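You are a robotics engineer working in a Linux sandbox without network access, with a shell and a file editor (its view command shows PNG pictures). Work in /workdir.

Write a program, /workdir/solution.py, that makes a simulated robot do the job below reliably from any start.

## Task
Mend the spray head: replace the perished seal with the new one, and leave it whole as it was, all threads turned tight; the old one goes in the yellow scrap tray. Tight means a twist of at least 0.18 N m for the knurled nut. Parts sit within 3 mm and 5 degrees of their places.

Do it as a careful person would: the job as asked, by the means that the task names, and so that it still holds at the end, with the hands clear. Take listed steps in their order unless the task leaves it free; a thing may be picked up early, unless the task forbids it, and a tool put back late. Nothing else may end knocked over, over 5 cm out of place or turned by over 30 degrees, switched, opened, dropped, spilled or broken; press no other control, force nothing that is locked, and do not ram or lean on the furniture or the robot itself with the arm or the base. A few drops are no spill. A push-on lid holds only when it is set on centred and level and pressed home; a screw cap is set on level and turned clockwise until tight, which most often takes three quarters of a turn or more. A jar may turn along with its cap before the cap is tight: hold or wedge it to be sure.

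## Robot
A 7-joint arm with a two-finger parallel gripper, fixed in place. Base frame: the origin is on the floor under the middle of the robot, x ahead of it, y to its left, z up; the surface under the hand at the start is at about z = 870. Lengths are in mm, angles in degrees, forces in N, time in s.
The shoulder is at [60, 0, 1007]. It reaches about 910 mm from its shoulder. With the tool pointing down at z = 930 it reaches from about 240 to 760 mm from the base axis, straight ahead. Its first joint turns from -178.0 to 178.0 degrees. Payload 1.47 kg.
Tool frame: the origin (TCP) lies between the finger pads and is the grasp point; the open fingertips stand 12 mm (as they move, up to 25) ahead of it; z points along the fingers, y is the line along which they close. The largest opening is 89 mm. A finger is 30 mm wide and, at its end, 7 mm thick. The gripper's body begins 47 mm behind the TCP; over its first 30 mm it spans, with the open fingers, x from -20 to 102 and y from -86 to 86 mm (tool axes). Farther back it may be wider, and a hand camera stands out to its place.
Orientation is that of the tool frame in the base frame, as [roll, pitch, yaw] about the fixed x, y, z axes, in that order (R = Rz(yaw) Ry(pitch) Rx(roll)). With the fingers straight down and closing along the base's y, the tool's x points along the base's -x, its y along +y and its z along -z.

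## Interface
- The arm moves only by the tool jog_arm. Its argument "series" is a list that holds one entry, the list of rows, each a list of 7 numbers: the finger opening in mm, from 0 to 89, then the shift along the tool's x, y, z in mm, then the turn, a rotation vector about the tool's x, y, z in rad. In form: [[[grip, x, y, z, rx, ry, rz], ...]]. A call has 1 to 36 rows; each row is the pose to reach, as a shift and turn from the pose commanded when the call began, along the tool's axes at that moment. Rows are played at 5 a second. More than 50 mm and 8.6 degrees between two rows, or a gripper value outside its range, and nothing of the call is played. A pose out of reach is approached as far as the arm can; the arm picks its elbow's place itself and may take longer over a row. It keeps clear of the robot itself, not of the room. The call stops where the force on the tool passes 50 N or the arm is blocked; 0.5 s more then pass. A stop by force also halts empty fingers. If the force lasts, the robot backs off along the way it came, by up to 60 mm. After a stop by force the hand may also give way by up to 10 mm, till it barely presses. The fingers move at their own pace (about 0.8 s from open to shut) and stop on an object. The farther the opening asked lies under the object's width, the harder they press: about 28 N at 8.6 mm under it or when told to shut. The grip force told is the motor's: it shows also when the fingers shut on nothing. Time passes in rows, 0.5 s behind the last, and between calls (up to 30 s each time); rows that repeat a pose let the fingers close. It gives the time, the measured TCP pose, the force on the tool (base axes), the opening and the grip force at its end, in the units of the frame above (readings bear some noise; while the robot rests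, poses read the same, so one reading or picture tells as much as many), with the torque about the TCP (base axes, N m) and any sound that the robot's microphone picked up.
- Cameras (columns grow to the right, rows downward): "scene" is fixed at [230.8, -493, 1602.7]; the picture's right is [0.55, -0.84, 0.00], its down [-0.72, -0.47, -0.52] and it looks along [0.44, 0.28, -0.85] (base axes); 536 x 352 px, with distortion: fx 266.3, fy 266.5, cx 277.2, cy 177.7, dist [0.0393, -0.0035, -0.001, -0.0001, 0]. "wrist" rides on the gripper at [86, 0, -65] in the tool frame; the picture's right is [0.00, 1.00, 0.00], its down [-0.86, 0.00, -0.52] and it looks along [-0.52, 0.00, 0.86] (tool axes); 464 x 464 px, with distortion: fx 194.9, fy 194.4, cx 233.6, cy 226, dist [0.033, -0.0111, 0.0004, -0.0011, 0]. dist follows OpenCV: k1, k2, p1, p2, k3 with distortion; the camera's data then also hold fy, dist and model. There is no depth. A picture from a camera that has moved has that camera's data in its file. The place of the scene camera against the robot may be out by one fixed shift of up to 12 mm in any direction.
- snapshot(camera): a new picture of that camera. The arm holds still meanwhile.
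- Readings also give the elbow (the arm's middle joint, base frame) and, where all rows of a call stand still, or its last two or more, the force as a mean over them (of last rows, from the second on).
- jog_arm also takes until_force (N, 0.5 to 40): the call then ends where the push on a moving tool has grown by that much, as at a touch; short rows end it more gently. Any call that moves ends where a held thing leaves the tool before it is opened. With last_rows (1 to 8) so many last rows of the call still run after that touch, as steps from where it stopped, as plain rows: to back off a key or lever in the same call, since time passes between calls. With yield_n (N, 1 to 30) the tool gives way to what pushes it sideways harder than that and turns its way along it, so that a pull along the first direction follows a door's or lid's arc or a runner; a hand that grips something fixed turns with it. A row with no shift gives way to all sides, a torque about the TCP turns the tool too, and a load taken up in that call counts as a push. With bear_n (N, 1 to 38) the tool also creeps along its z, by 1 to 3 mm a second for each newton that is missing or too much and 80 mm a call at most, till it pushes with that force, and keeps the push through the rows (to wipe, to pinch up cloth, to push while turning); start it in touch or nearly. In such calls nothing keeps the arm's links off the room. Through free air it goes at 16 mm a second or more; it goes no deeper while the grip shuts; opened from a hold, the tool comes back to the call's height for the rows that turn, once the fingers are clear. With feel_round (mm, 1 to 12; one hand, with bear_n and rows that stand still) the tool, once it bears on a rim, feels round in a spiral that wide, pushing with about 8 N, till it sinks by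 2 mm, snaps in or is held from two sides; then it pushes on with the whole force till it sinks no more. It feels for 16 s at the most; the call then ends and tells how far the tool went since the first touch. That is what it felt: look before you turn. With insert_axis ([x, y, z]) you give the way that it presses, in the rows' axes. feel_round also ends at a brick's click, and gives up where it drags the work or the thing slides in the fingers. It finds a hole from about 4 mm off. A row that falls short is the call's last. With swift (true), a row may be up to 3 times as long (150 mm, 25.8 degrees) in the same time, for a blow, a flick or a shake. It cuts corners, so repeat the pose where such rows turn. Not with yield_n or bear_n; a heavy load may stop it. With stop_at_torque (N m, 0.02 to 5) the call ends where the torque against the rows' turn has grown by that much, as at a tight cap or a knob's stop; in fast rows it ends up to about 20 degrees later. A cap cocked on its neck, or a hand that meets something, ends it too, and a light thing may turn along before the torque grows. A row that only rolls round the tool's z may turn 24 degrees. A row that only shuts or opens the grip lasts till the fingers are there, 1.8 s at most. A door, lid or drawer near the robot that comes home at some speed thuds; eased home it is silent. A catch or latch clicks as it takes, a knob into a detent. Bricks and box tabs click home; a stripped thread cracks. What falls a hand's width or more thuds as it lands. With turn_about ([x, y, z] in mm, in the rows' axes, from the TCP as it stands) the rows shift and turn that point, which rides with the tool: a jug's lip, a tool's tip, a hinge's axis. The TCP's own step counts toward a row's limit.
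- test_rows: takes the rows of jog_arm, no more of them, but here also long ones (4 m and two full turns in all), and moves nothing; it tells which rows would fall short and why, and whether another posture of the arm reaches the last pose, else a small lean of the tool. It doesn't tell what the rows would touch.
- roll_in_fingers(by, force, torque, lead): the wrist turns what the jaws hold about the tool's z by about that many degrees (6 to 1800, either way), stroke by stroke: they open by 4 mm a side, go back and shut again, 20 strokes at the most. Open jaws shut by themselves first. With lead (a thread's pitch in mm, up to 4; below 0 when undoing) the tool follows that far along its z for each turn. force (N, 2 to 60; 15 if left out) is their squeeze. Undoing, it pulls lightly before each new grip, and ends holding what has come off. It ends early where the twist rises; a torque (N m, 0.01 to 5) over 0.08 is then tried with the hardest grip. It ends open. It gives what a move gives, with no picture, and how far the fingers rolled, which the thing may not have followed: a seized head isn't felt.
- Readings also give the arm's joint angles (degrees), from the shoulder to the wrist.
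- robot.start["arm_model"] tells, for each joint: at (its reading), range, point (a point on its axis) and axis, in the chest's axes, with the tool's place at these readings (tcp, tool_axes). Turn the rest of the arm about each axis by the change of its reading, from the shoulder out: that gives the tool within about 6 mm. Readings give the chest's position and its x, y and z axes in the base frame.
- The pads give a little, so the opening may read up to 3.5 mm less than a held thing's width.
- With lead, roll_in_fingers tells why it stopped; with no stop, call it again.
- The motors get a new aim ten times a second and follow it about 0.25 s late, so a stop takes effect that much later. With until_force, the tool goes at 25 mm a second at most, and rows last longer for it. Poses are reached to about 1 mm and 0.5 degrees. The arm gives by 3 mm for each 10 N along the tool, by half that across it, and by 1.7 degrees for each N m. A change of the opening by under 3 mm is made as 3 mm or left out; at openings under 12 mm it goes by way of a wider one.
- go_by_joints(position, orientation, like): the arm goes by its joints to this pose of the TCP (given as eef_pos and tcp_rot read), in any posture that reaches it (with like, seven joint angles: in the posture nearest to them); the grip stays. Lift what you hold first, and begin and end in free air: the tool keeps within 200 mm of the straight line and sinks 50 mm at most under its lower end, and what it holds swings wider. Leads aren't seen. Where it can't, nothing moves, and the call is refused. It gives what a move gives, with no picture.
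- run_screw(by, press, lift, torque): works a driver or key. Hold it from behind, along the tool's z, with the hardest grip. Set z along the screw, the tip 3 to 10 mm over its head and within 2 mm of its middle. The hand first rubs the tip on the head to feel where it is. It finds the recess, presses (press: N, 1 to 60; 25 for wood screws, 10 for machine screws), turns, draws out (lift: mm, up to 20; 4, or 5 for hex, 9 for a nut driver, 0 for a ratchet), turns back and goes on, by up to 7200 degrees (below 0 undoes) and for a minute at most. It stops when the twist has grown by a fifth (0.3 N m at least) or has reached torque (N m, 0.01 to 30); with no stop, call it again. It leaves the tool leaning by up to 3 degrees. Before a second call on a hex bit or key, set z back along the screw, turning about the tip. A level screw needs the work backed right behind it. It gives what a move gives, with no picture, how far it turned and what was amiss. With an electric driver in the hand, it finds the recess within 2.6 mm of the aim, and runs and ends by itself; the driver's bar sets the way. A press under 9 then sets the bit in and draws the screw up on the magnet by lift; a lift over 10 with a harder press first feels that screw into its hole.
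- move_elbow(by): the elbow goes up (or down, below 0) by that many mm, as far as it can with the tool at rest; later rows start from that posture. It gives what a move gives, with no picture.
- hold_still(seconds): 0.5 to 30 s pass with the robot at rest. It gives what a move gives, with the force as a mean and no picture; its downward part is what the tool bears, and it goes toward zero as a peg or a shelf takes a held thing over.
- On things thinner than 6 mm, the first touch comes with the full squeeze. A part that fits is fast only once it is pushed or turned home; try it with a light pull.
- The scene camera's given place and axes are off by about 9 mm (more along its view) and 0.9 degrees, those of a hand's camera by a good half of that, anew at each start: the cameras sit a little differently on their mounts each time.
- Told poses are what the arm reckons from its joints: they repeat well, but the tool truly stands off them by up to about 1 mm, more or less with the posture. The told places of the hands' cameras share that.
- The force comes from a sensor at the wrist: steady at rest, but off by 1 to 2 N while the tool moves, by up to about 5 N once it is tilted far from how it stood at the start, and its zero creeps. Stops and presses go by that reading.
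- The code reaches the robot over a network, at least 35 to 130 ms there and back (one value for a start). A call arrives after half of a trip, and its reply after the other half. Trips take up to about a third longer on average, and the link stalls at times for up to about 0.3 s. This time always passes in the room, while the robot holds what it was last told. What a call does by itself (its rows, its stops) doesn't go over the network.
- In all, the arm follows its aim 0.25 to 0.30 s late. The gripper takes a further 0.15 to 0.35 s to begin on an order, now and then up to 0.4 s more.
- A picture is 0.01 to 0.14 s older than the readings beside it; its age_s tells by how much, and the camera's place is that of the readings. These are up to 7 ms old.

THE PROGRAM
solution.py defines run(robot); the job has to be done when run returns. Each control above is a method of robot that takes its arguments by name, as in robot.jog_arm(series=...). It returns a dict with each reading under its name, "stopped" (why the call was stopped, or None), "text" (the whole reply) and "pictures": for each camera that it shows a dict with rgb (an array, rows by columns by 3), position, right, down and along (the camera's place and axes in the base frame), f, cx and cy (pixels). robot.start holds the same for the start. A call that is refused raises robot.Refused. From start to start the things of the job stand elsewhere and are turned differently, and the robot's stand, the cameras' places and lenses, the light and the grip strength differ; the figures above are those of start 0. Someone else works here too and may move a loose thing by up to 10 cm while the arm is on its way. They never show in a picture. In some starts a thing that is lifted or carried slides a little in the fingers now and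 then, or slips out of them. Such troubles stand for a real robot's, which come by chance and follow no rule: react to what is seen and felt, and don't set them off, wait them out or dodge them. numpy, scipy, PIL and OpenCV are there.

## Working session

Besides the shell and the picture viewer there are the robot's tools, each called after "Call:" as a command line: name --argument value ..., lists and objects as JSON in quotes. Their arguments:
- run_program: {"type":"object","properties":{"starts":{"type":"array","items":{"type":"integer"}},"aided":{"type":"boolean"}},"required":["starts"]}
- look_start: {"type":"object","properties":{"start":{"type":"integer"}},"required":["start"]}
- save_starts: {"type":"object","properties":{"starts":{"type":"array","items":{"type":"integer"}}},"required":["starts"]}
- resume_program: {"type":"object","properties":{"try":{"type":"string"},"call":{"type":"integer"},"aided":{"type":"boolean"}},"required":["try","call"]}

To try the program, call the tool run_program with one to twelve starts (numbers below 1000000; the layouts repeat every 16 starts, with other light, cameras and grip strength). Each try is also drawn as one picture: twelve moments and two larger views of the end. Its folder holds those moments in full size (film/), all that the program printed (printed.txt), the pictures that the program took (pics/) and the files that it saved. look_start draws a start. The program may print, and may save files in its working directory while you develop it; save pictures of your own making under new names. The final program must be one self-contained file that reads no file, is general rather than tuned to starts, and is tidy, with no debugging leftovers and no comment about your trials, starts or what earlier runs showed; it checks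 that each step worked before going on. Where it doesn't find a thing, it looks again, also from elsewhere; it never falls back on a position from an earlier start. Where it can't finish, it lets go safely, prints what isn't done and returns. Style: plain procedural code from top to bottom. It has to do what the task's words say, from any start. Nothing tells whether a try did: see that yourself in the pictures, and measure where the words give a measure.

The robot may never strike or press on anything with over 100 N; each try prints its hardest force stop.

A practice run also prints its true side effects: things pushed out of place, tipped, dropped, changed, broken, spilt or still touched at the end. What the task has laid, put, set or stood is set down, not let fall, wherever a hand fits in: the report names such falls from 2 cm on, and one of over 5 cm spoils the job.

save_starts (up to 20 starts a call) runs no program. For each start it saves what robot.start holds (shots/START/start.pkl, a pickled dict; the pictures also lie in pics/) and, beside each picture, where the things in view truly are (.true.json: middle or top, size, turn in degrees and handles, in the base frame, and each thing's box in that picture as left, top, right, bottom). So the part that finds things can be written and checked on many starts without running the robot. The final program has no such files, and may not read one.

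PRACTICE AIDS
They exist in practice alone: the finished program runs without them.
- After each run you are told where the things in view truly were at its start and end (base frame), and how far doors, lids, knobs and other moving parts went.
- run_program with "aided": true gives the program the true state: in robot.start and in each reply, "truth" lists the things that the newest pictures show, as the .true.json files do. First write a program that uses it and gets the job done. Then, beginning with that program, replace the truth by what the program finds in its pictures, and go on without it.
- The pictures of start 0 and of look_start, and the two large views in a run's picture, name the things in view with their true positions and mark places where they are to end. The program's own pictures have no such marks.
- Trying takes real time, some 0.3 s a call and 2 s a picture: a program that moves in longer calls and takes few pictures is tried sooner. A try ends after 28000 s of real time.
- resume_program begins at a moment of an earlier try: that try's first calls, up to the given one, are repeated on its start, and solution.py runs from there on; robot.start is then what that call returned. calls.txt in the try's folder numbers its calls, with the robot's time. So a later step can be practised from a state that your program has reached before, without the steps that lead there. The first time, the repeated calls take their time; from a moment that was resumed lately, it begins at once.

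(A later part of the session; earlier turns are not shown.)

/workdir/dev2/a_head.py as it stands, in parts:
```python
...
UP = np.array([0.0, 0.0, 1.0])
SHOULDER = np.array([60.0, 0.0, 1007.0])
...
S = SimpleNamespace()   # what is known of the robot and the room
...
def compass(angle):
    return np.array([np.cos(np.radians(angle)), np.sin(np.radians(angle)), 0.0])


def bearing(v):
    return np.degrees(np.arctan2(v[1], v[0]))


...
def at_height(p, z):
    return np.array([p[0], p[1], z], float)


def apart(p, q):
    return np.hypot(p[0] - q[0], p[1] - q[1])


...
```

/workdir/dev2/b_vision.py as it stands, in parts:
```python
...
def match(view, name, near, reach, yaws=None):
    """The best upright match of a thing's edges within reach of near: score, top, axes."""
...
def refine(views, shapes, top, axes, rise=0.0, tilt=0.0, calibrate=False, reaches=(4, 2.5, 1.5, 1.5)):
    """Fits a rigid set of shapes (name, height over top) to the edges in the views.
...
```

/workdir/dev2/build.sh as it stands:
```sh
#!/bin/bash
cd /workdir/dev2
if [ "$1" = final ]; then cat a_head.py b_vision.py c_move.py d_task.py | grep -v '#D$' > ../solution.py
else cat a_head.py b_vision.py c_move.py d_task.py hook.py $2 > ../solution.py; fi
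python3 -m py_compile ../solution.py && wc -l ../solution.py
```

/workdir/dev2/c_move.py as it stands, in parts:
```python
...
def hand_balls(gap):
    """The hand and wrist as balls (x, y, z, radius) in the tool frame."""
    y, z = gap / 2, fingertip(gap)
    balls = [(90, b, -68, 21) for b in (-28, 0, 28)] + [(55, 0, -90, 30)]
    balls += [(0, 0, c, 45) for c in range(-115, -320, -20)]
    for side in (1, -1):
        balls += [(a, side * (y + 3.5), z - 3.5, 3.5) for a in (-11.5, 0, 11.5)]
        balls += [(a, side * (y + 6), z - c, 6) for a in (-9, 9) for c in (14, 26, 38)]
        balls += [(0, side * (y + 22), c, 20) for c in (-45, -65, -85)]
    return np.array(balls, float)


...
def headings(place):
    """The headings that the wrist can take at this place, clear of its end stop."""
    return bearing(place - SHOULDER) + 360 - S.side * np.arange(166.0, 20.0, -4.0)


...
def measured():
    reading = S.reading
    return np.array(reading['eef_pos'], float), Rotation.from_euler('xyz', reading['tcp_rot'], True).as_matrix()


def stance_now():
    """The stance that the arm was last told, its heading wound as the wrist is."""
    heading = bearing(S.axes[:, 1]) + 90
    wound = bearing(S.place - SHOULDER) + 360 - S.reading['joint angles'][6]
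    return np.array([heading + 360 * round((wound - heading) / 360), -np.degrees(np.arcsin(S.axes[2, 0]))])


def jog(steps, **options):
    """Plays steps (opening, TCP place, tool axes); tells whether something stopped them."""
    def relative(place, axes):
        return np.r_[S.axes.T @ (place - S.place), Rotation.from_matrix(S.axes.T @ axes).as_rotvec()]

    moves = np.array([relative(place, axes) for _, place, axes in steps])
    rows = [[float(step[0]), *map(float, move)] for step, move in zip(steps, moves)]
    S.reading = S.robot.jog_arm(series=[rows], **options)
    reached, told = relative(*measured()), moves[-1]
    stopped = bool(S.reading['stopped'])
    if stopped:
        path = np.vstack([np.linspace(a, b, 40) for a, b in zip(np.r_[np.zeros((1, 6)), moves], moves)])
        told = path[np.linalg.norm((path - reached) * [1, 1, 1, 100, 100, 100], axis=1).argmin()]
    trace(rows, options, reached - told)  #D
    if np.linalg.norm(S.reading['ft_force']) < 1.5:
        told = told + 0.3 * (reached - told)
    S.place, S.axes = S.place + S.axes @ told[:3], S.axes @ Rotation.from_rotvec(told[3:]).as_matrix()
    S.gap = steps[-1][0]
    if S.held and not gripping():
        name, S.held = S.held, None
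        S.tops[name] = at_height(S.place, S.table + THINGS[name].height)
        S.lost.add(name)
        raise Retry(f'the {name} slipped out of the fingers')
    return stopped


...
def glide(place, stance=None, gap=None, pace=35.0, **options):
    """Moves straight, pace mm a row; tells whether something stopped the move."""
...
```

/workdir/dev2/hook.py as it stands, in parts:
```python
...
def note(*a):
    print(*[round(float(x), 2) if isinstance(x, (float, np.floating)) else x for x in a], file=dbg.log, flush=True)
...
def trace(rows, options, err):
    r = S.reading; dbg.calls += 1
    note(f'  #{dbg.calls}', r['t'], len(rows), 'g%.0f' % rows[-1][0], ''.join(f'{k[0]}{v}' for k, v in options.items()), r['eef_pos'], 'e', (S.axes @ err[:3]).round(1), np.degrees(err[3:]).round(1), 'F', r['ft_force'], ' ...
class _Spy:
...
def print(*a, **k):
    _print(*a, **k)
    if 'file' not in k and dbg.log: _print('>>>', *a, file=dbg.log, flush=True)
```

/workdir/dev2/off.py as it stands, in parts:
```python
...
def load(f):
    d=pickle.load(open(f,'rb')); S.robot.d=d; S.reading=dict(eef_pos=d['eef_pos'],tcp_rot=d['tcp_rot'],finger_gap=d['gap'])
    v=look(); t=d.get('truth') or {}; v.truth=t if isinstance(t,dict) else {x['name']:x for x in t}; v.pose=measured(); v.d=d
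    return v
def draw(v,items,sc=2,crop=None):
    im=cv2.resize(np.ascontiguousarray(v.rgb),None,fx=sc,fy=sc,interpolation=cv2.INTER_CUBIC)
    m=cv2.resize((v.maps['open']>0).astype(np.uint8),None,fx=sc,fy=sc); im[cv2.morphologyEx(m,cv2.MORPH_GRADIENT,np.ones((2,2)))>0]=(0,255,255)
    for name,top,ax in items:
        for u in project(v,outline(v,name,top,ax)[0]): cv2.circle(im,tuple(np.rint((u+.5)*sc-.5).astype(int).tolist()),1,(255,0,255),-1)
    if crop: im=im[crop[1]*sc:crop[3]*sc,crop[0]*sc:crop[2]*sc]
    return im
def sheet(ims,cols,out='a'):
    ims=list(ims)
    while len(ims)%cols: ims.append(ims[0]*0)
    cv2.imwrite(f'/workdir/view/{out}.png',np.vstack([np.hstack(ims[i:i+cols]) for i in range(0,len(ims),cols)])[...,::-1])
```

View /workdir/view/a.png

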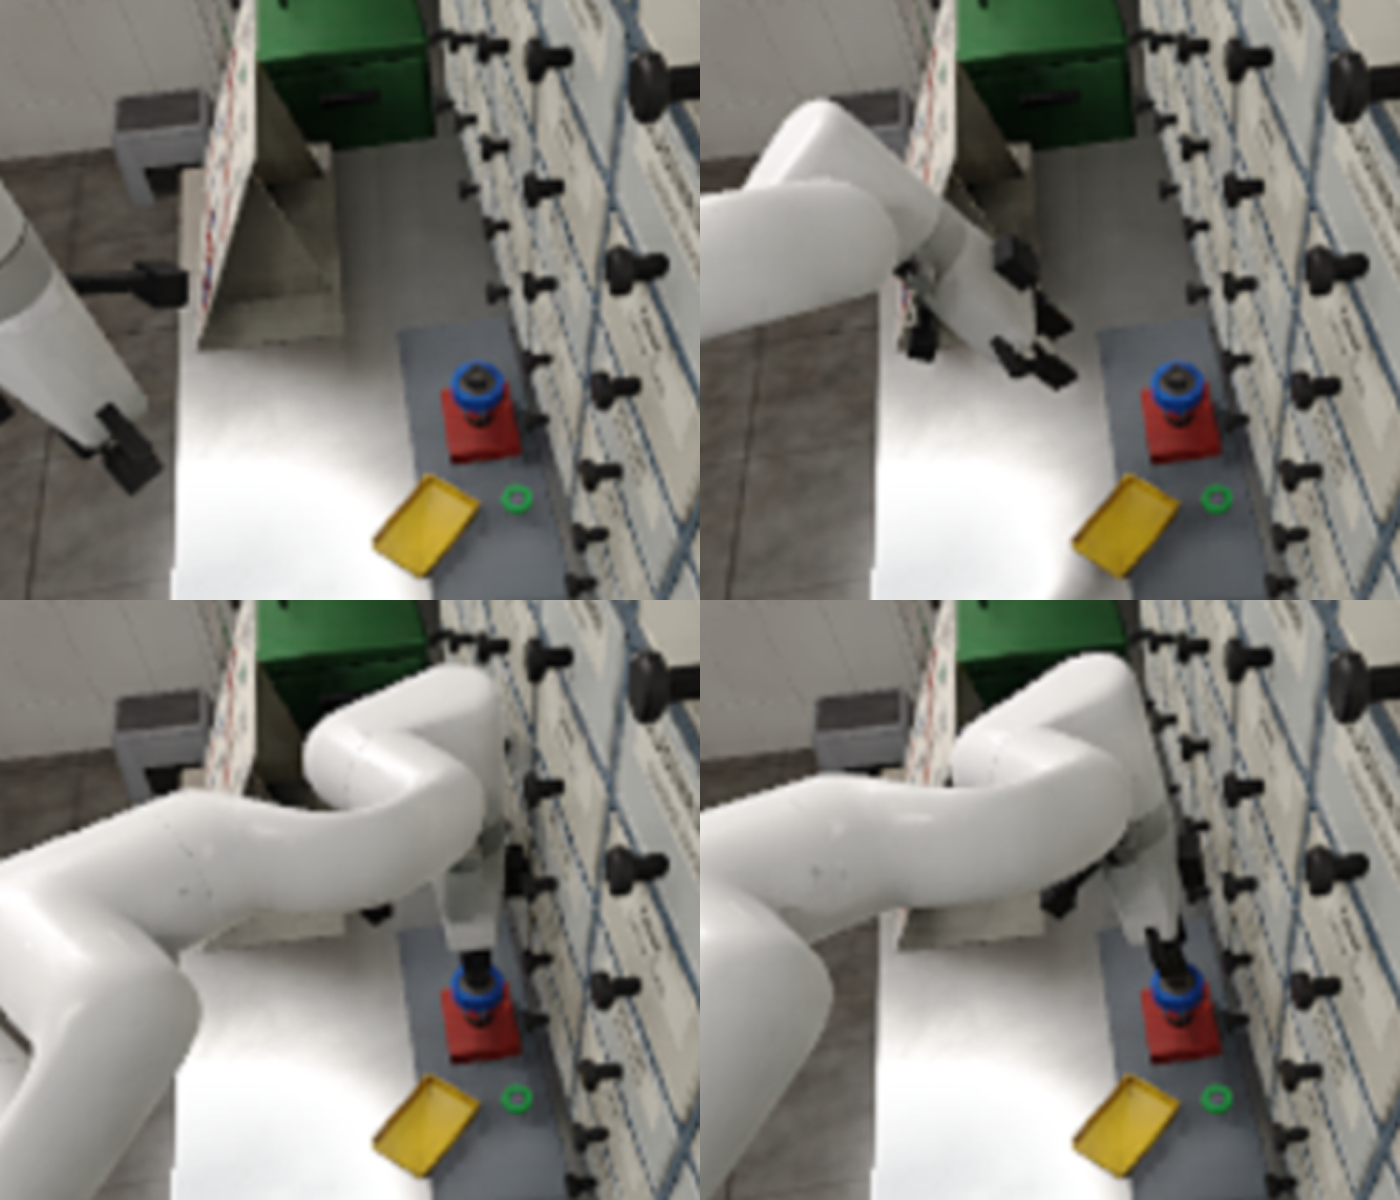

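```bash
cd /workdir; python3 - <<'E'
import json
for c in('scene',):
    for t in json.load(open(f'shots/2/pics/000_{c}.true.json'))['things']:
        if 'drawer' in t['name'] and t['handles'][0][2]<1050: print(t['name'],t['centre'],t['handles'],t['axis'])
E
cat > dev2/x_probe.py <<'E'
def _run(robot):
    vars(S).clear()
    S.robot, S.reading = robot, robot.start
    S.place, S.axes = measured()
    S.stance, S.gap, S.held = stance_now(), 89, None
    S.side = 1
    dr = [t for t in robot.start['truth'] if 'drawer' in t['name']]
    out = np.array(dr[0]['axis'], float); along = np.cross(UP, out)
    ks = np.array([t['handles'][0] for t in dr], float)
    k = min(ks, key=lambda p: apart(p, [560, 0]))
    mid = min((k + 90 * along, k - 90 * along), key=lambda p: apart(p, [560, -60])); mid[2] = 1040
    note('mid', mid, out, 'J7', S.reading['joint angles'])
    h0 = stance_now()[0]
    hb = bearing(out) + 360 * round((h0 - bearing(out)) / 360)
    az = bearing(mid - SHOULDER)
    note(h0, hb, az)
    glide(mid + 120 * out + 60 * UP, (az + 360 - 150, 0), 0)
    def probe(j7, z=1040):
        h = az + 360 - j7
        glide(at_height(mid + 90 * out, z), (h, 0), 0)
        glide(at_height(mid + 55 * out, z), pace=4, until_force=3) or glide(at_height(mid - 10 * out, z), pace=2, until_force=4)
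        r = S.robot.hold_still(seconds=0.5)
        p, ax = measured()
        F, T = np.array(S.reading['ft_force']), np.array(S.reading['wrist_torque'])
        n0 = (p - mid) @ out
        f0 = np.array(r['ft_force']); t0 = np.array(r['wrist_torque'])
        glide(S.place - 3 * out); r = S.robot.hold_still(seconds=0.5)
        F, T = ax.T @ (np.array(r['ft_force']) - f0), 1000 * ax.T @ (np.array(r['wrist_torque']) - t0)
        print('rel', round((h - bearing(out) + 180) % 360 - 180), 'dir in tool', (ax.T @ -out).round(2), 'n', round(n0, 1), 'F', F.round(1), 'T', T.round(), 'r', (np.cross(F, T) / max(F @ F, 1e-3)).round())
        glide(at_height(mid + 90 * out, z))
    for j7 in (168, 150, 130, 110, 90): probe(j7)
    place = at_height(SHOULDER + 290 * compass(az), 1170)
    glide(place, (az + 360 - 150, 0)); glide(place, (az + 360 + 150, 0))
    for j7 in (-168, -150, -130, -110, -90): probe(j7)
    glide(place)
E
dev2/build.sh dev x_probe.py
```

```text
laundry table foot drawer [770.0, -270.0, 1030.0] [[666.0, -270.0, 1026.0]] [-1.0, 0.0, 0.0]
laundry control knob drawer [770.0, -90.0, 1030.0] [[666.0, -90.0, 1026.0]] [-1.0, 0.0, 0.0]
1312 ../solution.py
```

Call:
run_program --starts '[2]' --aided true

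```text
start 2: the program ran to its end; ended at 131 s after 75 calls; force stops 0; side effects: none; picture: runs/017_start2/film.png
truly, at the start (base frame, mm): spray head middle [563.0, 16.0, 926.0], turned -91.0 degrees; new seal middle [590.0, -88.0, 891.0], turned -90.0 degrees; spray plate middle [563.0, 16.0, 950.0], turned -91.0 degrees; guard ring middle [563.0, 16.0, 955.0], turned -91.0 degrees; knurled nut middle [563.0, 16.0, 968.0], turned -91.0 degrees; yellow scrap tray top [555.0, -165.0, 882.0], turned -90.0 degrees; steel parts dish middle [450.0, -300.0, 891.0], turned -90.0 degrees; scrap tray middle [555.0, -165.0, 887.0], turned -90.0 degrees; urn plug fuse drawer middle [770.0, -270.0, 1115.0], slid to 0.0 (shut 0.0, open 135.0); peeler hose tail drawer middle [770.0, -90.0, 1200.0], slid to 0.0 (shut 0.0, open 135.0); urn control knob drawer middle [770.0, -90.0, 1115.0], slid to -0.0 (shut 0.0, open 135.0); laundry table foot drawer middle [770.0, -270.0, 1030.0], slid to 0.0 (shut 0.0, open 135.0); urn tap aerator drawer middle [770.0, -450.0, 1115.0], slid to 0.0 (shut 0.0, open 135.0); repair board middle [555.0, 0.0, 882.0], turned -90.0 degrees; laundry control knob drawer middle [770.0, -90.0, 1030.0], slid to 0.0 (shut 0.0, open 135.0)
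truly, at the end (base frame, mm): spray head middle [563.0, 16.0, 926.0], turned -91.0 degrees; new seal middle [590.0, -88.0, 891.0], turned -90.0 degrees; spray plate middle [563.0, 16.0, 950.0], turned -91.0 degrees; guard ring middle [563.0, 16.0, 955.0], turned -91.0 degrees; knurled nut middle [563.0, 16.0, 968.0], turned -91.0 degrees; yellow scrap tray top [555.0, -165.0, 882.0], turned -90.0 degrees; repair board middle [555.0, 0.0, 882.0], turned -90.0 degrees; scrap tray middle [555.0, -165.0, 887.0], turned -90.0 degrees; steel parts dish middle [450.0, -300.0, 891.0], turned -90.0 degrees; peeler control knob drawer middle [770.0, 90.0, 1200.0], slid to -0.0 (shut 0.0, open 135.0); peeler hose tail drawer middle [770.0, -90.0, 1200.0], slid to -0.0 (shut 0.0, open 135.0); urn lid knob drawer middle [770.0, 90.0, 1115.0], slid to -0.0 (shut 0.0, open 135.0); urn control knob drawer middle [770.0, -90.0, 1115.0], slid to -0.0 (shut 0.0, open 135.0); sink sealing ring drawer middle [770.0, 90.0, 1285.0], slid to -0.0 (shut 0.0, open 135.0); sink hose tail drawer middle [770.0, -90.0, 1285.0], slid to 0.0 (shut 0.0, open 135.0)
truly, parts that move: urn plug fuse drawer slides from 0 (shut) to 135 (open) mm: 0 at the start, 0 to 0 on the way, 0 at the end; peeler hose tail drawer slides from 0 (shut) to 135 (open) mm: 0 at the start, 0 to 0 on the way, -0 at the end; urn control knob drawer slides from 0 (shut) to 135 (open) mm: -0 at the start, -0 to -0 on the way, -0 at the end; laundry table foot drawer slides from 0 (shut) to 135 (open) mm: 0 at the start, 0 to 0 on the way, 0 at the end; urn tap aerator drawer slides from 0 (shut) to 135 (open) mm: 0 at the start, 0 to 0 on the way, 0 at the end; laundry control knob drawer slides from 0 (shut) to 135 (open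) mm: 0 at the start, 0 to 0 on the way, 0 at the end; urn lid knob drawer slides from 0 (shut) to 135 (open) mm: 0 at the start, 0 to 0 on the way, -0 at the end; laundry plug fuse drawer slides from 0 (shut) to 135 (open) mm: -0 at the start, -0 to -0 on the way, -0 at the end
rel 12 dir in tool [-0.98 -0.21  0.  ] n 33.8 F [8.5 0.8 1.1] T [  27. -649.   87.] r [ 10. -10. -75.]
rel 30 dir in tool [-0.87 -0.5   0.01] n 33.0 F [4.3 2.4 0.8] T [ 191. -375.  -80.] r [  4.  20. -84.]
rel 50 dir in tool [-0.64 -0.76 -0.  ] n 26.8 F [5.2 6.9 1.2] T [ 444. -374.  139.] r [ 19.  -2. -66.]
rel 70 dir in tool [-0.34 -0.94  0.  ] n 29.8 F [3.8 6.5 0.1] T [ 458. -263.   79.] r [ 10.  -5. -70.]
rel 90 dir in tool [ 0. -1.  0.] n 29.9 F [-0.8  8.2  0.5] T [280.  81. -29.] r [ -4.   2. -35.]
rel -12 dir in tool [-0.98  0.21  0.  ] n 34.0 F [ 7.5 -2.5  0.5] T [-178. -596.   21.] r [  4.  -4. -78.]
rel -30 dir in tool [-0.86  0.5   0.01] n 33.4 F [ 6.  -3.   0.5] T [-240. -612.  100.] r [ -0. -16. -97.]
rel -50 dir in tool [-0.65  0.76  0.  ] n 25.5 F [ 5.9 -9.8  0.8] T [-513. -368. -122.] r [ 11.   2. -55.]
rel -70 dir in tool [-0.34  0.94  0.  ] n 28.6 F [ 2.2 -9.6  0.6] T [-514. -165.   41.] r [ -3.  -4. -54.]
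rel -90 dir in tool [0.   1.   0.01] n 29.5 F [  0.3 -13.   -1.2] T [-540.  -68.    1.] r [ -1.   4. -41.]
t 131.4 real 207 cpu 1
```

```bash
cd /workdir
cat > dev2/t8.py <<'E'
exec(open('/workdir/dev2/off.py').read())
ims=[]
for st,ns in ((1,(5,6)),(2,(7,8,9)),(7,(7,))):
    for n in ns:
        v=load(f'runs/016_start{st}/x_{n}.pkl'); T=v.truth['spray head']
        S.mount=np.zeros(6)
        c=np.array(T['centre'],float)
        sc,top,ax=match(v,'base',at_height(c,902),20)
        top,ax,q=refine([v],[('base',0)],top,ax,15,2,reaches=(5,3,2,1.5))
        sc2,top2,ax2=match(v,'ring',at_height(c,964),20)
        top2,ax2,q2=refine([v],[('ring',0)],top2,ax2,15,2,reaches=(5,3,2,1.5))
        print(st,n,'%.2f %.2f'%(sc,q),top-c,round(bearing(ax[:,0])),T['yaw'],'%.2f %.2f'%(sc2,q2),top2-c)
        ims.append(draw(v,[('base',top,ax),('ring',top2,ax2)],2,(120,120,350,340)))
sheet(ims,3)
E
python3 dev2/t8.py
```

```text
1 5 0.64 0.78 [-11.23   4.94 -16.25] 34 -145.0 0.48 0.82 [-12.52   6.46  46.44]
1 6 0.53 0.68 [ -5.13 -19.36 -29.46] 124 -145.0 0.38 0.79 [-7.18  3.1  51.82]
2 7 0.52 0.69 [  2.59   1.5  -31.66] 89 -91.0 0.76 0.77 [ 1.38  0.91 32.43]
2 8 0.57 0.66 [ -1.01   3.51 -31.46] 89 -91.0 0.70 0.69 [-0.59  1.75 32.7 ]
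2 9 0.57 0.66 [ -4.81  -0.75 -33.65] 87 -91.0 0.66 0.84 [-3.84  1.47 30.01]
7 7 0.59 0.70 [ -1.8   11.54 -21.5 ] 55 -125.0 0.71 0.82 [-1.37 11.33 40.42]
```

View /workdir/view/a.png

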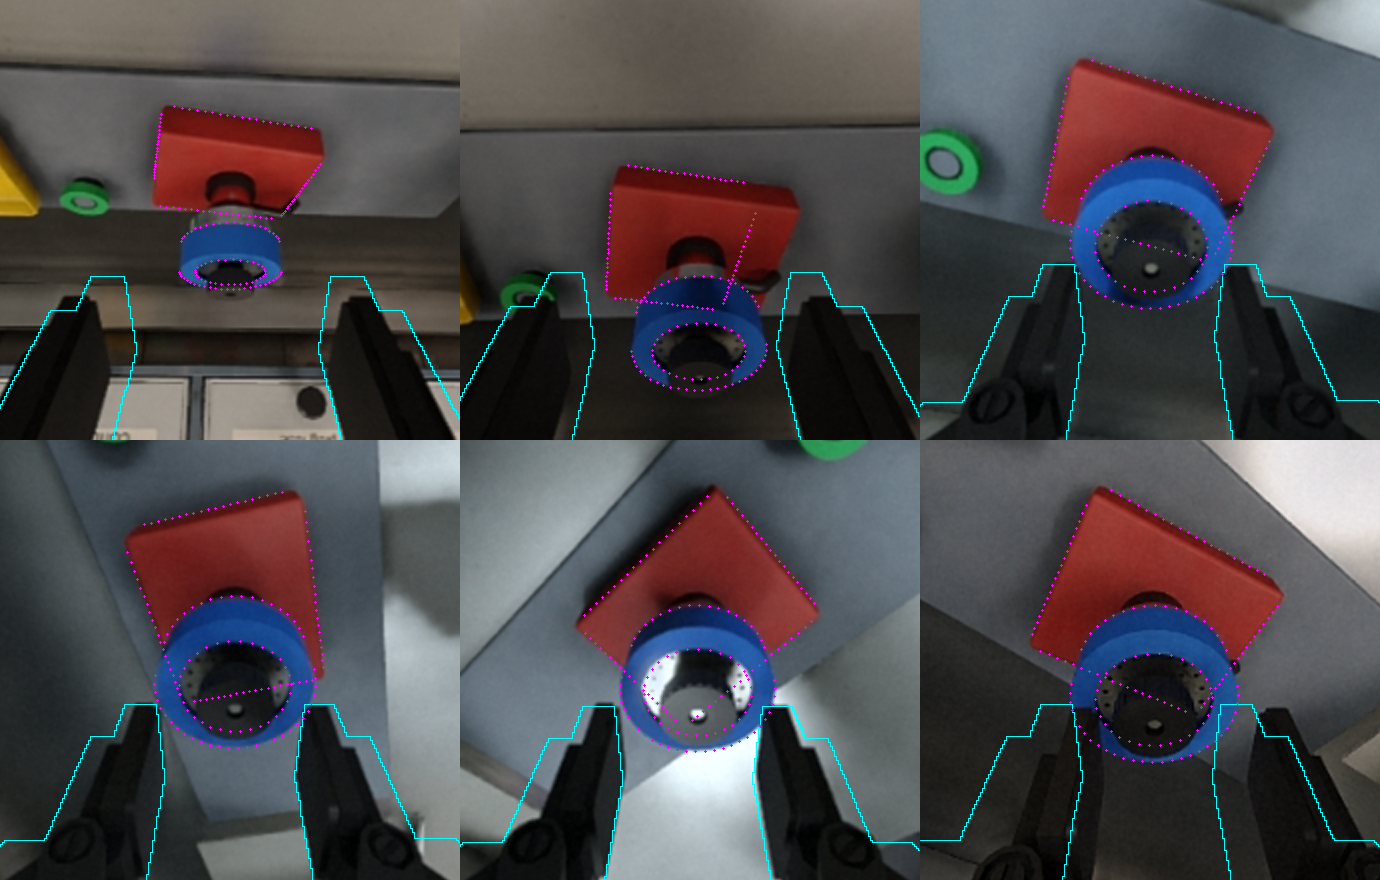

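```bash
cd /workdir; sed -n '/===== unscrew/,$p' runs/016_start7/log.txt | cut -c1-210
```

```text
===== unscrew
swing 172.08 292.08 0
travel 0 needed 7.3 has 8.0
  #34 48.0 1 g36  [670.8, -246.4, 1008.9] e [-5.1  1.4 -0.4] [-0.2 -0.3  7.7] F [-0.2, -0.2, 0.2] T 0.0 g 36.0 0.0 J7 152.9 ez 1132  
#35 pic 15
head 0.59 0.7 [-0.07 -0.19 32.  ] 0.09
  #36 49.2 1 g36  [671.7, -245.9, 1008.3] e [-4.1  2.1 -1. ] [ 0.3 -0.1  5.2] F [-0.1, 0.0, 0.3] T 0.0 g 36.0 0.1 J7 150.9 ez 1131  
  #37 50.8 5 g36 u4 [673.7, -247.5, 990.1] e [-2.1  0.5 -0.8] [ 0.2 -0.1  3.8] F [0.0, -0.1, 0.5] T 0.0 g 36.0 0.0 J7 148.2 ez 1125  
  #38 61.3 36 g17  [674.8, -247.6, 991.4] e [-1.   0.4 -0.1] [ 0.  -0.1  2.6] F [-0.1, 1.3, 0.4] T 0.0 g 26.5 24.9 J7 147.5 ez 1126  
  #39 71.3 36 g17  [674.9, -248.2, 992.6] e [-0.9 -0.2  0.2] [ 0.  -0.2  1.5] F [1.6, -0.2, 0.7] T 0.02 g 26.5 24.7 J7 67.4 ez 1132  
  #40 77.4 19 g17  [675.3, -248.1, 992.8] e [-0.5 -0.1 -0.1] [-0.1  0.   1.5] F [3.2, -0.5, 0.4] T -0.02 g 26.5 24.8 J7 28.1 ez 1135  
  #41 88.1 36 g34  [674.2, -248.0, 993.0] e [-1.6 -0.  -0.5] [0.1 0.3 2. ] F [0.0, -0.1, 0.3] T 0.0 g 34.4 0.1 J7 87.5 ez 1131  
  #42 98.2 36 g34  [674.9, -247.7, 993.9] e [-0.9  0.3 -0.3] [0.2 0.  1.2] F [-0.3, -0.2, 0.5] T 0.01 g 33.6 0.1 J7 146.1 ez 1124  
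  #43 104.7 24 g17  [675.1, -247.8, 994.9] e [-0.7  0.2  0. ] [-0.2  0.   0.8] F [0.8, -0.1, 0.5] T 0.02 g 26.5 25.2 J7 26.4 ez 1126  
  #44 115.5 36 g34  [674.8, -248.2, 995.2] e [-1.  -0.2 -0.3] [ 0.1 -0.2  0.5] F [-0.2, -0.3, 0.2] T -0.01 g 34.4 0.0 J7 85.7 ez 1124  
  #45 126.0 36 g34  [675.0, -247.8, 996.3] e [-0.8  0.2  0.1] [ 0.3 -0.5  0.2] F [0.1, 0.1, 0.4] T 0.01 g 34.4 0.1 J7 145.0 ez 1125  
  #46 127.6 24 g17  [674.8, -247.4, 995.9] e [-1.   0.6 -1. ] [  0.3   0.1 105.1] F [-2.6, -1.6, 0.6] T -0.02 g 26.7 24.0 J7 130.4 ez 1125  {'out of reach, approached as far as the arm can': 'row 2 (row 2: join
  #47 129.6 32 g17  [674.3, -246.1, 995.6] e [-1.5  1.9 -1.3] [  0.6  -0.3 151.7] F [-0.1, 0.0, 0.5] T 0.01 g 34.0 0.1 J7 175.2 ez 1108  {'out of reach, approached as far as the arm can': 'row 4 (row 4: joint 1
  #48 130.9 1 g36  [674.3, -246.0, 995.6] e [-1.   1.4 -0.9] [  0.4  -0.2 106.2] F [-0.1, -0.1, 0.3] T 0.01 g 36.8 0.0 J7 175.2 ez 1108  
>>> the nut is not between the fingers; trying again
swing 172.07 292.07 0
travel 0 needed -5.84 has -5.14
  #49 131.7 6 g36  [672.9, -246.5, 995.6] e [ -2.9   1.5 -19.7] [ 0.3 -0.5 32.2] F [0.0, -0.1, 0.3] T 0.0 g 36.8 0.0 J7 175.2 ez 1100  {'out of reach, approached as far as the arm can': 'row 1 (row 1: joint 1, 
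#50 pic 16
      TRUE knurled nut (674.0, -250.0, 974.0, 8.0, 0)
head 0.64 0.77 [-0.37  0.64 32.  ] 0.19
  #51 132.9 2 g36  [673.3, -246.3, 1001.5] e [ -2.1   1.  -13.8] [-0.1 -0.3 22.6] F [-0.2, 0.1, 0.5] T 0.0 g 36.8 0.1 J7 166.9 ez 1117  
  #52 135.3 4 g36 u4 [673.7, -247.3, 988.4] e [-1.7  0.  -8.5] [ 0.1 -0.2 15.7] F [0.0, -0.6, 3.0] T 0.0 g 34.9 0.1 J7 158.9 ez 1111  
  #53 143.2 24 g17  [674.6, -248.1, 989.0] e [-0.8 -0.8 -7.9] [ 0.3 -0.2 16. ] F [2.9, -3.5, 4.6] T 0.0 g 26.7 25.9 J7 39.8 ez 1117  
  #54 145.0 6 g17 u2.5 [674.5, -248.0, 989.0] e [-0.9 -0.7 -7.9] [ 0.3  0.  16.2] F [2.6, -3.3, 1.6] T 0.0 g 26.7 25.5 J7 39.9 ez 1117 stopped in row 6: the force on the tool changed by as much as was aske 
  #55 145.8 1 g17  [674.5, -248.0, 989.0] e [-0.9 -0.7 -7.9] [ 0.3  0.  16.2] F [2.4, -3.0, 1.7] T 0.0 g 26.7 25.9 J7 39.9 ez 1117  
  #56 156.0 32 g17  [674.3, -247.1, 989.4] e [-1.1  0.2 -7.5] [ 0.3  0.1 15.9] F [0.1, -0.6, 0.5] T 0.0 g 26.5 24.9 J7 39.8 ez 1121  
  #57 157.0 6 g17 u2.5 [674.2, -247.2, 989.5] e [-0.9  0.1 -5.1] [ 0.3  0.2 10.4] F [0.4, -0.6, 0.6] T 0.0 g 26.5 24.7 J7 39.0 ez 1121 stopped in row 2: the force on the tool changed by as much as was aske 
  #58 158.2 2 g17  [674.6, -247.2, 990.7] e [-0.5  0.1 -3.9] [-0.2 -0.1  7.1] F [1.2, -1.6, 0.4] T 0.0 g 26.5 24.8 J7 31.8 ez 1121  
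>>> Not done: row 2 steps farther than a row can; nothing moved.
  #59 159.5 9 g17 u8 [673.6, -246.6, 1001.2] e [ -1.5   0.7 -33.4] [-0.   0.3  7.1] F [0.2, -0.1, 0.5] T 0.0 g 26.5 24.6 J7 32.3 ez 1125  {'out of reach, approached as far as the arm can': 'row 3 (row 3: joint 
  #60 161.0 4 g17  [602.9, -161.4, 1036.0] e [  5.6   7.4 -24.1] [-0.   0.2  5.3] F [0.2, 0.0, 0.6] T 0.0 g 26.5 24.9 J7 23.3 ez 1161  
>>> t 161.0 real 478 cpu 9
```

```bash
cd /workdir; sed -n '/===== calibrate/,/===== unscrew/p' runs/016_start7/log.txt | cut -c1-420; grep -E "^  #(46|47|49|59) " runs/016_start7/log.txt | cut -c130-900
```

```text
===== calibrate
travel 0 needed 9.3 has 33.61
  #10 13.7 8 g60  [542.0, -230.6, 1040.2] e [0.5 0.3 0.2] [-0.1  0.1 -0.1] F [-0.3, -0.1, 0.1] T 0.05 g 60.1 0.2 J7 114.9 ez 1256  
#11 pic 5
spot base 0.58 [ 666.48 -237.17  902.  ]
travel 0 needed -2.75 has -2.05
  #12 15.7 4 g60  [608.4, -235.6, 1025.3] e [0.4 0.  0.3] [ 0.1 -0.1 -0. ] F [0.1, 0.1, 0.2] T 0.0 g 60.1 0.0 J7 134.2 ez 1211  
#13 pic 6
calibrate 2 [ 675.95 -241.96  903.96] 0.74 [ 0.04  2.27  2.7  -0.16 -0.75  0.14]
cabinet 133.32 180.0 1026.19 head n 105.43 seal n 73.35 19 15
travel 0 needed 9.3 has 12.98
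  #14 17.9 2 g44  [672.1, -240.9, 1011.3] e [-3.8  1.1  0.9] [-0.2 -0.2 -0.2] F [0.1, -0.1, 0.0] T 0.0 g 44.0 0.1 J7 146.9 ez 1144  {'out of reach, approached as far as the arm can': 'row 2 (row 2: joint 1 at its end (1 is at the shoulder); short by 4.0 mm and 0.0 degrees)'}
#15 pic 7
travel 0 needed 9.3 has 10.0
  #16 20.3 8 g44  [673.1, -241.9, 1010.7] e [-2.8  0.1  0.3] [ 0.4 -0.5 -0.5] F [-0.3, -0.2, 0.2] T 0.0 g 44.0 0.1 J7 85.3 ez 1138  
#17 pic 8
travel 0 needed 9.3 has 10.0
  #18 22.8 8 g44  [673.3, -241.0, 1010.3] e [-2.6  1.  -0.1] [ 0.1  0.2 -0.2] F [0.0, 0.0, -0.1] T -0.01 g 44.0 0.0 J7 26.1 ez 1135  
#19 pic 9
calibrate 8 [ 675.73 -247.43  903.62] 0.49 [-7.91  1.88  2.87 -0.2  -0.21 -0.48]
>>> the spray head has moved; trying again
travel 0 needed 9.3 has 12.74
  #20 27.4 17 g60  [585.1, -152.5, 1041.3] e [-1.4  0.4  1.3] [ 0.3 -0.5 -0.2] F [-0.4, 0.2, 0.5] T 0.03 g 60.1 0.1 J7 123.0 ez 1122  
#21 pic 10
spot base 0.61 [ 668.31 -235.81  902.  ]
travel 0 needed 9.3 has 29.27
  #22 29.1 4 g60  [628.3, -191.1, 1025.6] e [-1.3 -0.1  0.6] [ 0.2 -0.1 -0. ] F [-0.1, 0.3, 0.2] T 0.01 g 60.1 0.1 J7 135.0 ez 1142  
#23 pic 11
calibrate 2 [ 678.39 -239.72  905.52] 0.78 [-0.02  4.41  3.08 -0.05 -0.25 -0.14]
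cabinet 133.88 180.0 1028.16 head n 103.24 seal n 72.58 14 11
travel 0 needed 9.3 has 12.98
  #24 31.9 3 g44  [675.8, -235.8, 1010.8] e [-2.6  3.9  0.4] [-0.1 -0.3  0.1] F [-0.2, -0.3, 0.0] T 0.0 g 44.0 0.0 J7 146.0 ez 1129  {'out of reach, approached as far as the arm can': 'row 3 (row 3: joint 1 at its end (1 is at the shoulder); short by 4.0 mm and 0.0 degrees)'}
#25 pic 12
travel 0 needed 9.3 has 10.0
  #26 35.2 9 g44  [675.9, -237.8, 1010.6] e [-2.5  1.9  0.2] [ 0.1 -0.5  0. ] F [-0.1, -0.5, -0.1] T 0.0 g 44.0 0.2 J7 86.0 ez 1132  
#27 pic 13
travel 0 needed 9.3 has 10.0
  #28 36.9 9 g44  [675.8, -237.8, 1010.2] e [-2.6  1.9 -0.2] [ 0.4 -0.3 59.1] F [-0.2, 0.1, 0.2] T 0.01 g 44.0 0.1 J7 85.0 ez 1132  {'out of reach, approached as far as the arm can': 'row 1 (row 1: joint 1 at its end (1 is at the shoulder); short by 1.0 mm and 6.0 degrees)'}
#29 pic 14
calibrate 8 [ 676.   -247.75  904.15] 0.6 [-7.9   2.39  2.57 -0.11 -0.33 -0.12]
stances [[172.0, 0.0]] room 15.63
travel 0 needed 9.22 has 9.92
  #30 40.8 14 g0  [666.4, -242.6, 1009.9] e [-9.6  5.1 -1.3] [ 0.6 -0.2 32.6] F [0.0, 0.2, -0.2] T 0.01 g 0.0 16.8 J7 175.4 ez 1102  {'out of reach, approached as far as the arm can': 'row 14 (row 14: joint 1, 7 at its end (1 is at the shoulder); short by 2.0 mm and 9.0 degrees)'}
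  #31 42.2 4 g0 u3 [668.8, -245.1, 1004.1] e [-7.2  2.6 -1.1] [-0.  -0.3 22.8] F [0.0, 0.0, 0.1] T 0.01 g 0.0 16.7 J7 165.7 ez 1103  
  #32 44.2 15 g0 u3 [669.0, -246.0, 1001.3] e [-4.8  1.  -3.6] [-0.  -0.3 13.6] F [-0.4, -0.1, 0.1] T 0.0 g 0.0 15.8 J7 163.0 ez 1102 stopped in row 7: the force on the tool changed by as much as was aske 
  #33 45.2 2 g0  [669.1, -245.4, 1011.3] e [-3.3  1.3 -2.5] [-0.3 -0.2  9.1] F [-0.2, -0.1, 0.3] T 0.0 g 0.0 16.9 J7 153.4 ez 1124  
calibrate 8 [ 675.87 -247.77  902.08] 0.6 [-7.21  1.33  4.28 -0.07 -0.58  0.27]
cabinet 134.65 179.0 1024.42 head n 107.71 seal n 82.89 11 11
spot new seal 0.8 [ 602.31 -369.98  895.08]
spot tray 0.4 [ 523.87 -302.02  896.08]
===== unscrew
4 ez 1125  {'out of reach, approached as far as the arm can': 'row 2 (row 2: joint 1 at its end (1 is at the shoulder); short by 2.0 mm and 5.0 degrees)'}
z 1108  {'out of reach, approached as far as the arm can': 'row 4 (row 4: joint 1, 7 at its end (1 is at the shoulder); short by 1.0 mm and 14.0 degrees)'}
1100  {'out of reach, approached as far as the arm can': 'row 1 (row 1: joint 1, 7 at its end (1 is at the shoulder); short by 3.0 mm and 6.0 degrees)'}
ez 1125  {'out of reach, approached as far as the arm can': 'row 3 (row 3: joint 1 at its end (1 is at the shoulder); short by 3.0 mm and 0.0 degrees)'}
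```

```bash
cd /workdir; python3 - <<'E'
import pickle,glob
for s in sorted(int(p.split('/')[1]) for p in glob.glob('shots/*/start.pkl')):
    d=pickle.load(open(f'shots/{s}/start.pkl','rb'))
    print(s,d['eef_pos'],d['tcp_rot'],d['joint angles'],d['elbow'],d['chest position'])
print([k for k in d if k not in('pictures','arm_model')]); print(d['text'][:600])
E
```

```text
0 [358.8, -104.1, 1203.7] [179.9, 0.0, -179.9] [-111.7, -51.5, 40.2, 97.3, 36.1, 121.0, 116.5] [166.9, 176.9, 1220.9] [-0.1, -0.0, 1007.1]
1 [388.0, -55.4, 1137.5] [-180.0, 0.0, -180.0] [-81.8, -44.7, 42.2, 111.8, 29.0, 102.7, 138.0] [69.0, 182.2, 1242.9] [0.1, 0.0, 1007.0]
2 [396.2, -240.4, 1206.9] [-180.0, -0.1, 179.9] [-36.5, -6.3, 0.9, 83.8, 0.1, 102.5, 144.4] [77.0, -11.0, 1303.9] [0.0, -0.1, 1007.0]
3 [318.3, 35.7, 1208.2] [-180.0, 0.0, 180.0] [71.6, -45.2, -28.9, 104.9, -22.2, 114.8, -139.3] [29.0, -173.8, 1246.0] [-0.1, 0.1, 1006.9]
4 [391.4, 9.9, 1215.2] [180.0, 0.0, -180.0] [-94.6, -49.6, 42.5, 92.1, 37.5, 122.4, 138.5] [111.0, 194.0, 1225.9] [0.1, 0.2, 1006.9]
5 [386.9, -63.6, 1211.8] [-180.0, 0.0, -180.0] [-101.4, -46.0, 43.3, 93.5, 34.3, 118.8, 129.9] [132.1, 174.1, 1238.0] [-0.0, 0.1, 1006.9]
6 [337.8, -297.8, 1215.2] [180.0, 0.0, -180.0] [-1.1, -9.2, -39.4, 82.8, -6.0, 104.3, 138.4] [52.0, -33.0, 1303.1] [0.0, 0.1, 1007.0]
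7 [270.0, -301.1, 1140.6] [180.0, 0.0, -180.0] [-53.4, -19.7, -1.3, 108.1, -0.4, 91.6, 125.3] [29.9, 39.0, 1300.9] [-0.1, 0.2, 1007.0]
8 [366.7, -282.0, 1139.3] [-180.0, 0.0, 180.0] [-31.8, -10.5, -9.4, 99.7, -1.7, 90.7, 138.9] [54.0, -6.0, 1305.0] [-0.1, -0.0, 1006.9]
9 [388.2, -46.3, 1171.4] [179.9, -0.1, 179.9] [-87.2, -45.1, 42.6, 104.1, 30.5, 109.6, 137.0] [87.1, 182.0, 1240.9] [-0.1, -0.1, 1006.9]
10 [452.3, -163.6, 1179.0] [180.0, 0.0, 179.9] [-42.0, -6.8, 17.4, 88.9, 2.1, 97.5, 155.6] [82.0, 2.0, 1304.1] [0.0, 0.1, 1007.0]
11 [479.5, -174.8, 1147.8] [180.0, 0.0, 179.9] [-23.6, -2.5, 1.0, 90.0, 0.1, 92.5, 157.5] [96.9, -14.9, 1301.9] [0.0, -0.0, 1007.0]
12 [390.3, -254.4, 1220.3] [-179.9, 0.1, 180.0] [-38.2, -4.4, 0.6, 79.4, 0.0, 104.9, 142.4] [84.1, -17.8, 1303.1] [-0.2, 0.1, 1007.0]
13 [354.9, 39.8, 1216.0] [-180.0, 0.0, -179.9] [80.6, -42.0, -35.8, 98.5, -25.6, 115.3, -139.3] [62.9, -167.0, 1252.9] [0.2, 0.0, 1007.0]
14 [287.9, 141.0, 1204.5] [-180.0, 0.0, 180.0] [57.8, -34.8, -14.2, 106.5, -8.4, 107.2, -136.4] [3.8, -112.9, 1276.9] [0.1, 0.1, 1006.9]
15 [438.7, -165.3, 1167.4] [180.0, 0.0, 180.0] [-44.4, -10.0, 17.9, 94.1, 3.1, 95.5, 153.6] [69.9, 13.0, 1304.1] [-0.0, -0.0, 1006.9]
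16 [297.0, -255.5, 1203.2] [-180.0, 0.0, 180.0] [-30.6, -19.5, -11.9, 96.5, -4.0, 102.6, 137.3] [12.1, 16.0, 1300.0] [-0.1, 0.0, 1007.2]
17 [355.1, -78.1, 1136.0] [-180.0, 0.0, -179.8] [-80.9, -46.8, 36.9, 115.9, 26.7, 103.1, 132.5] [62.0, 187.0, 1238.0] [0.1, 0.0, 1007.1]
18 [330.2, 167.2, 1222.9] [-180.0, 0.0, 180.0] [62.4, -24.9, -19.7, 95.9, -8.5, 107.4, -138.1] [38.9, -78.0, 1294.0] [0.0, 0.1, 1007.0]
19 [104.9, -377.2, 1202.7] [-180.0, 0.0, -180.0] [-80.6, -13.2, -2.1, 91.5, -0.5, 101.7, 97.3] [56.1, 14.9, 1304.1] [0.1, -0.1, 1007.0]
20 [316.6, -306.3, 1142.8] [180.0, 0.0, 179.9] [-31.0, -14.0, -15.9, 102.1, -3.8, 91.5, 133.6] [34.1, -0.8, 1303.1] [0.1, 0.0, 1007.1]
21 [65.5, -377.7, 1127.6] [179.9, 0.0, -180.0] [-89.2, -18.2, 0.0, 109.0, 0.0, 89.3, 90.9] [59.0, 42.0, 1302.0] [0.0, 0.0, 1007.0]
28 [349.8, 111.1, 1237.6] [179.9, 0.0, 180.0] [84.0, -32.5, -35.1, 91.9, -19.8, 114.2, -135.1] [77.0, -123.9, 1277.1] [-0.0, -0.1, 1007.0]
32 [400.2, -128.2, 1220.5] [180.0, 0.0, 179.9] [-42.7, -15.4, 16.8, 89.5, 4.5, 105.2, 154.8] [49.0, 31.1, 1303.0] [0.0, -0.1, 1007.2]
44 [372.3, -210.7, 1173.4] [179.9, -0.1, -179.9] [-37.7, -15.9, 2.9, 99.1, 0.8, 96.9, 145.2] [38.1, 20.1, 1303.1] [-0.0, 0.3, 1006.8]
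48 [476.8, 239.9, 1128.8] [-179.9, 0.1, 179.9] [18.7, 2.0, 11.6, 88.0, -0.5, 90.0, -149.6] [115.0, 30.0, 1297.9] [0.0, 0.1, 1007.0]
1000 [400.8, -211.5, 1175.7] [-180.0, -0.1, -180.0] [-43.3, -11.4, 9.6, 94.4, 1.8, 96.9, 146.4] [60.9, 11.0, 1303.8] [-0.1, -0.0, 1006.8]
1001 [282.9, -317.8, 1175.0] [180.0, 0.0, 180.0] [-54.8, -13.7, -0.2, 96.9, -0.1, 96.9, 125.1] [49.0, 15.0, 1304.0] [-0.1, -0.1, 1007.0]
1002 [425.7, 53.1, 1181.3] [-180.0, 0.1, -180.0] [85.3, -34.5, -48.4, 97.1, -26.2, 105.6, -145.2] [87.9, -139.9, 1268.1] [0.0, -0.0, 1007.1]
1003 [378.9, 56.1, 1137.8] [-180.0, 0.0, 179.9] [66.9, -38.5, -35.5, 113.8, -21.4, 98.5, -145.5] [30.0, -149.1, 1263.0] [0.2, 0.0, 1007.0]
54321 [296.0, 122.8, 1175.1] [-180.0, 0.0, 180.0] [60.0, -39.0, -17.7, 113.5, -11.4, 103.8, -136.8] [1.2, -134.3, 1266.1] [-0.1, -0.2, 1007.1]
999984 [377.2, -67.2, 1183.6] [180.0, 0.1, 180.0] [-33.9, -26.2, 14.7, 104.9, 6.6, 100.4, 160.4] [-2.0, 58.0, 1292.0] [-0.1, 0.0, 1007.0]
['stopped', 'text', 't', 'eef_pos', 'tcp_rot', 'ft_force', 'wrist_torque', 'finger_gap', 'grip_force', 'joint angles', 'elbow', 'chest position', 'chest axes']
t: 0.0
eef_pos: [377.2, -67.2, 1183.6]
tcp_rot: [180.0, 0.1, 180.0]
ft_force: [0.0, 0.0, 0.0]
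wrist_torque: [0.0, 0.0, 0.0]
finger_gap: 88.8
grip_force: 0.0
joint angles: [-33.9, -26.2, 14.7, 104.9, 6.6, 100.4, 160.4]
elbow: [-2.0, 58.0, 1292.0]
chest position: [-0.1, 0.0, 1007.0]
chest axes: [[1.0, 0.0, 0.0], [0.0, 1.0, 0.0], [0.0, 0.0, 1.0]]
```

```bash
cd /workdir; python3 - <<'E'
import re
p='dev2/hook.py'; s=open(p).read()
s=s.replace("'J7', r['joint angles'][6], 'ez', round(r['elbow'][2])","'J', [round(j) for j in r['joint angles']]")
open(p,'w').write(s)
p='dev2/c_move.py'; s=open(p).read()
s=s.replace("""    stopped = bool(S.reading['stopped'])
    if stopped:
""","""    stopped, short = bool(S.reading['stopped']), 'out of reach' in S.reading['text']
    if short:
        told = reached
    elif stopped:
""")
s=s.replace("""    balls += [(0, 0, c, 45) for c in range(-115, -320, -20)]
""","""    balls += [(0, 0, c, 45) for c in range(-115, -320, -20)]
    balls += [(-41, b, c, 15) for b in (-9, 9) for c in (-82, -104, -126)]
""")
s=s.replace("balls += [(0, side * (y + 22), c, 20) for c in (-45, -65, -85)]","balls += [(0, side * max(y + 22, 35), c, 20) for c in (-45, -65, -85)]")
open(p,'w').write(s)
E
cat > dev2/x_post.py <<'E'
def _run(robot):
    vars(S).clear()
    S.robot, S.reading = robot, robot.start
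    S.place, S.axes = measured()
    S.stance, S.gap, S.held = stance_now(), 89, None
    S.side = 1 if robot.start['joint angles'][6] > 0 else -1
    T = {t['name']: t for t in robot.start['truth']}
    out = np.array([t for t in robot.start['truth'] if 'drawer' in t['name']][0]['axis'], float); along = np.cross(UP, out)
    head = at_height(T['spray head']['centre'], 870); az = bearing(head - SHOULDER)
    def say(w): print(w, round(S.reading['t']), [round(j) for j in S.reading['joint angles']], round(S.reading['elbow'][2]), 'SHORT' * ('out of reach' in S.reading['text']))
    def up():
        S.reading = robot.move_elbow(by=200); say('  up'); note(S.reading['text'], measured()[0] - S.place)
    say('start')
    glide(at_height(SHOULDER + 290 * compass(az + 20), 1170), (az + 20 + 360 - 158 * S.side, 30)); say('ov')
    glide(at_height(SHOULDER + 330 * compass(az), 1190), (az + 360 - 158 * S.side, 30)); say('ov')
    up()
    hs = headings(head)
    glide(head + 130 * out + 170 * UP, (hs[2], 30), 44); say('v1')
    up()
    glide(head + 20 * out + 145 * UP, (hs[2], 0)); say('head')
    glide(head + 20 * out + 145 * UP, (hs[12], 0)); say('head')
    for k in range(2):
        glide(head + 180 * out + 145 * UP, (hs[2], 0)); say('spot')
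        glide(head + 180 * out + 70 * UP, (hs[2], 0)); say('spot')
        if k: up()
        glide(head + 20 * out + 145 * UP, (hs[2], 0)); say('head')
    up()
E
dev2/build.sh dev x_post.py
```

```text
1307 ../solution.py
```

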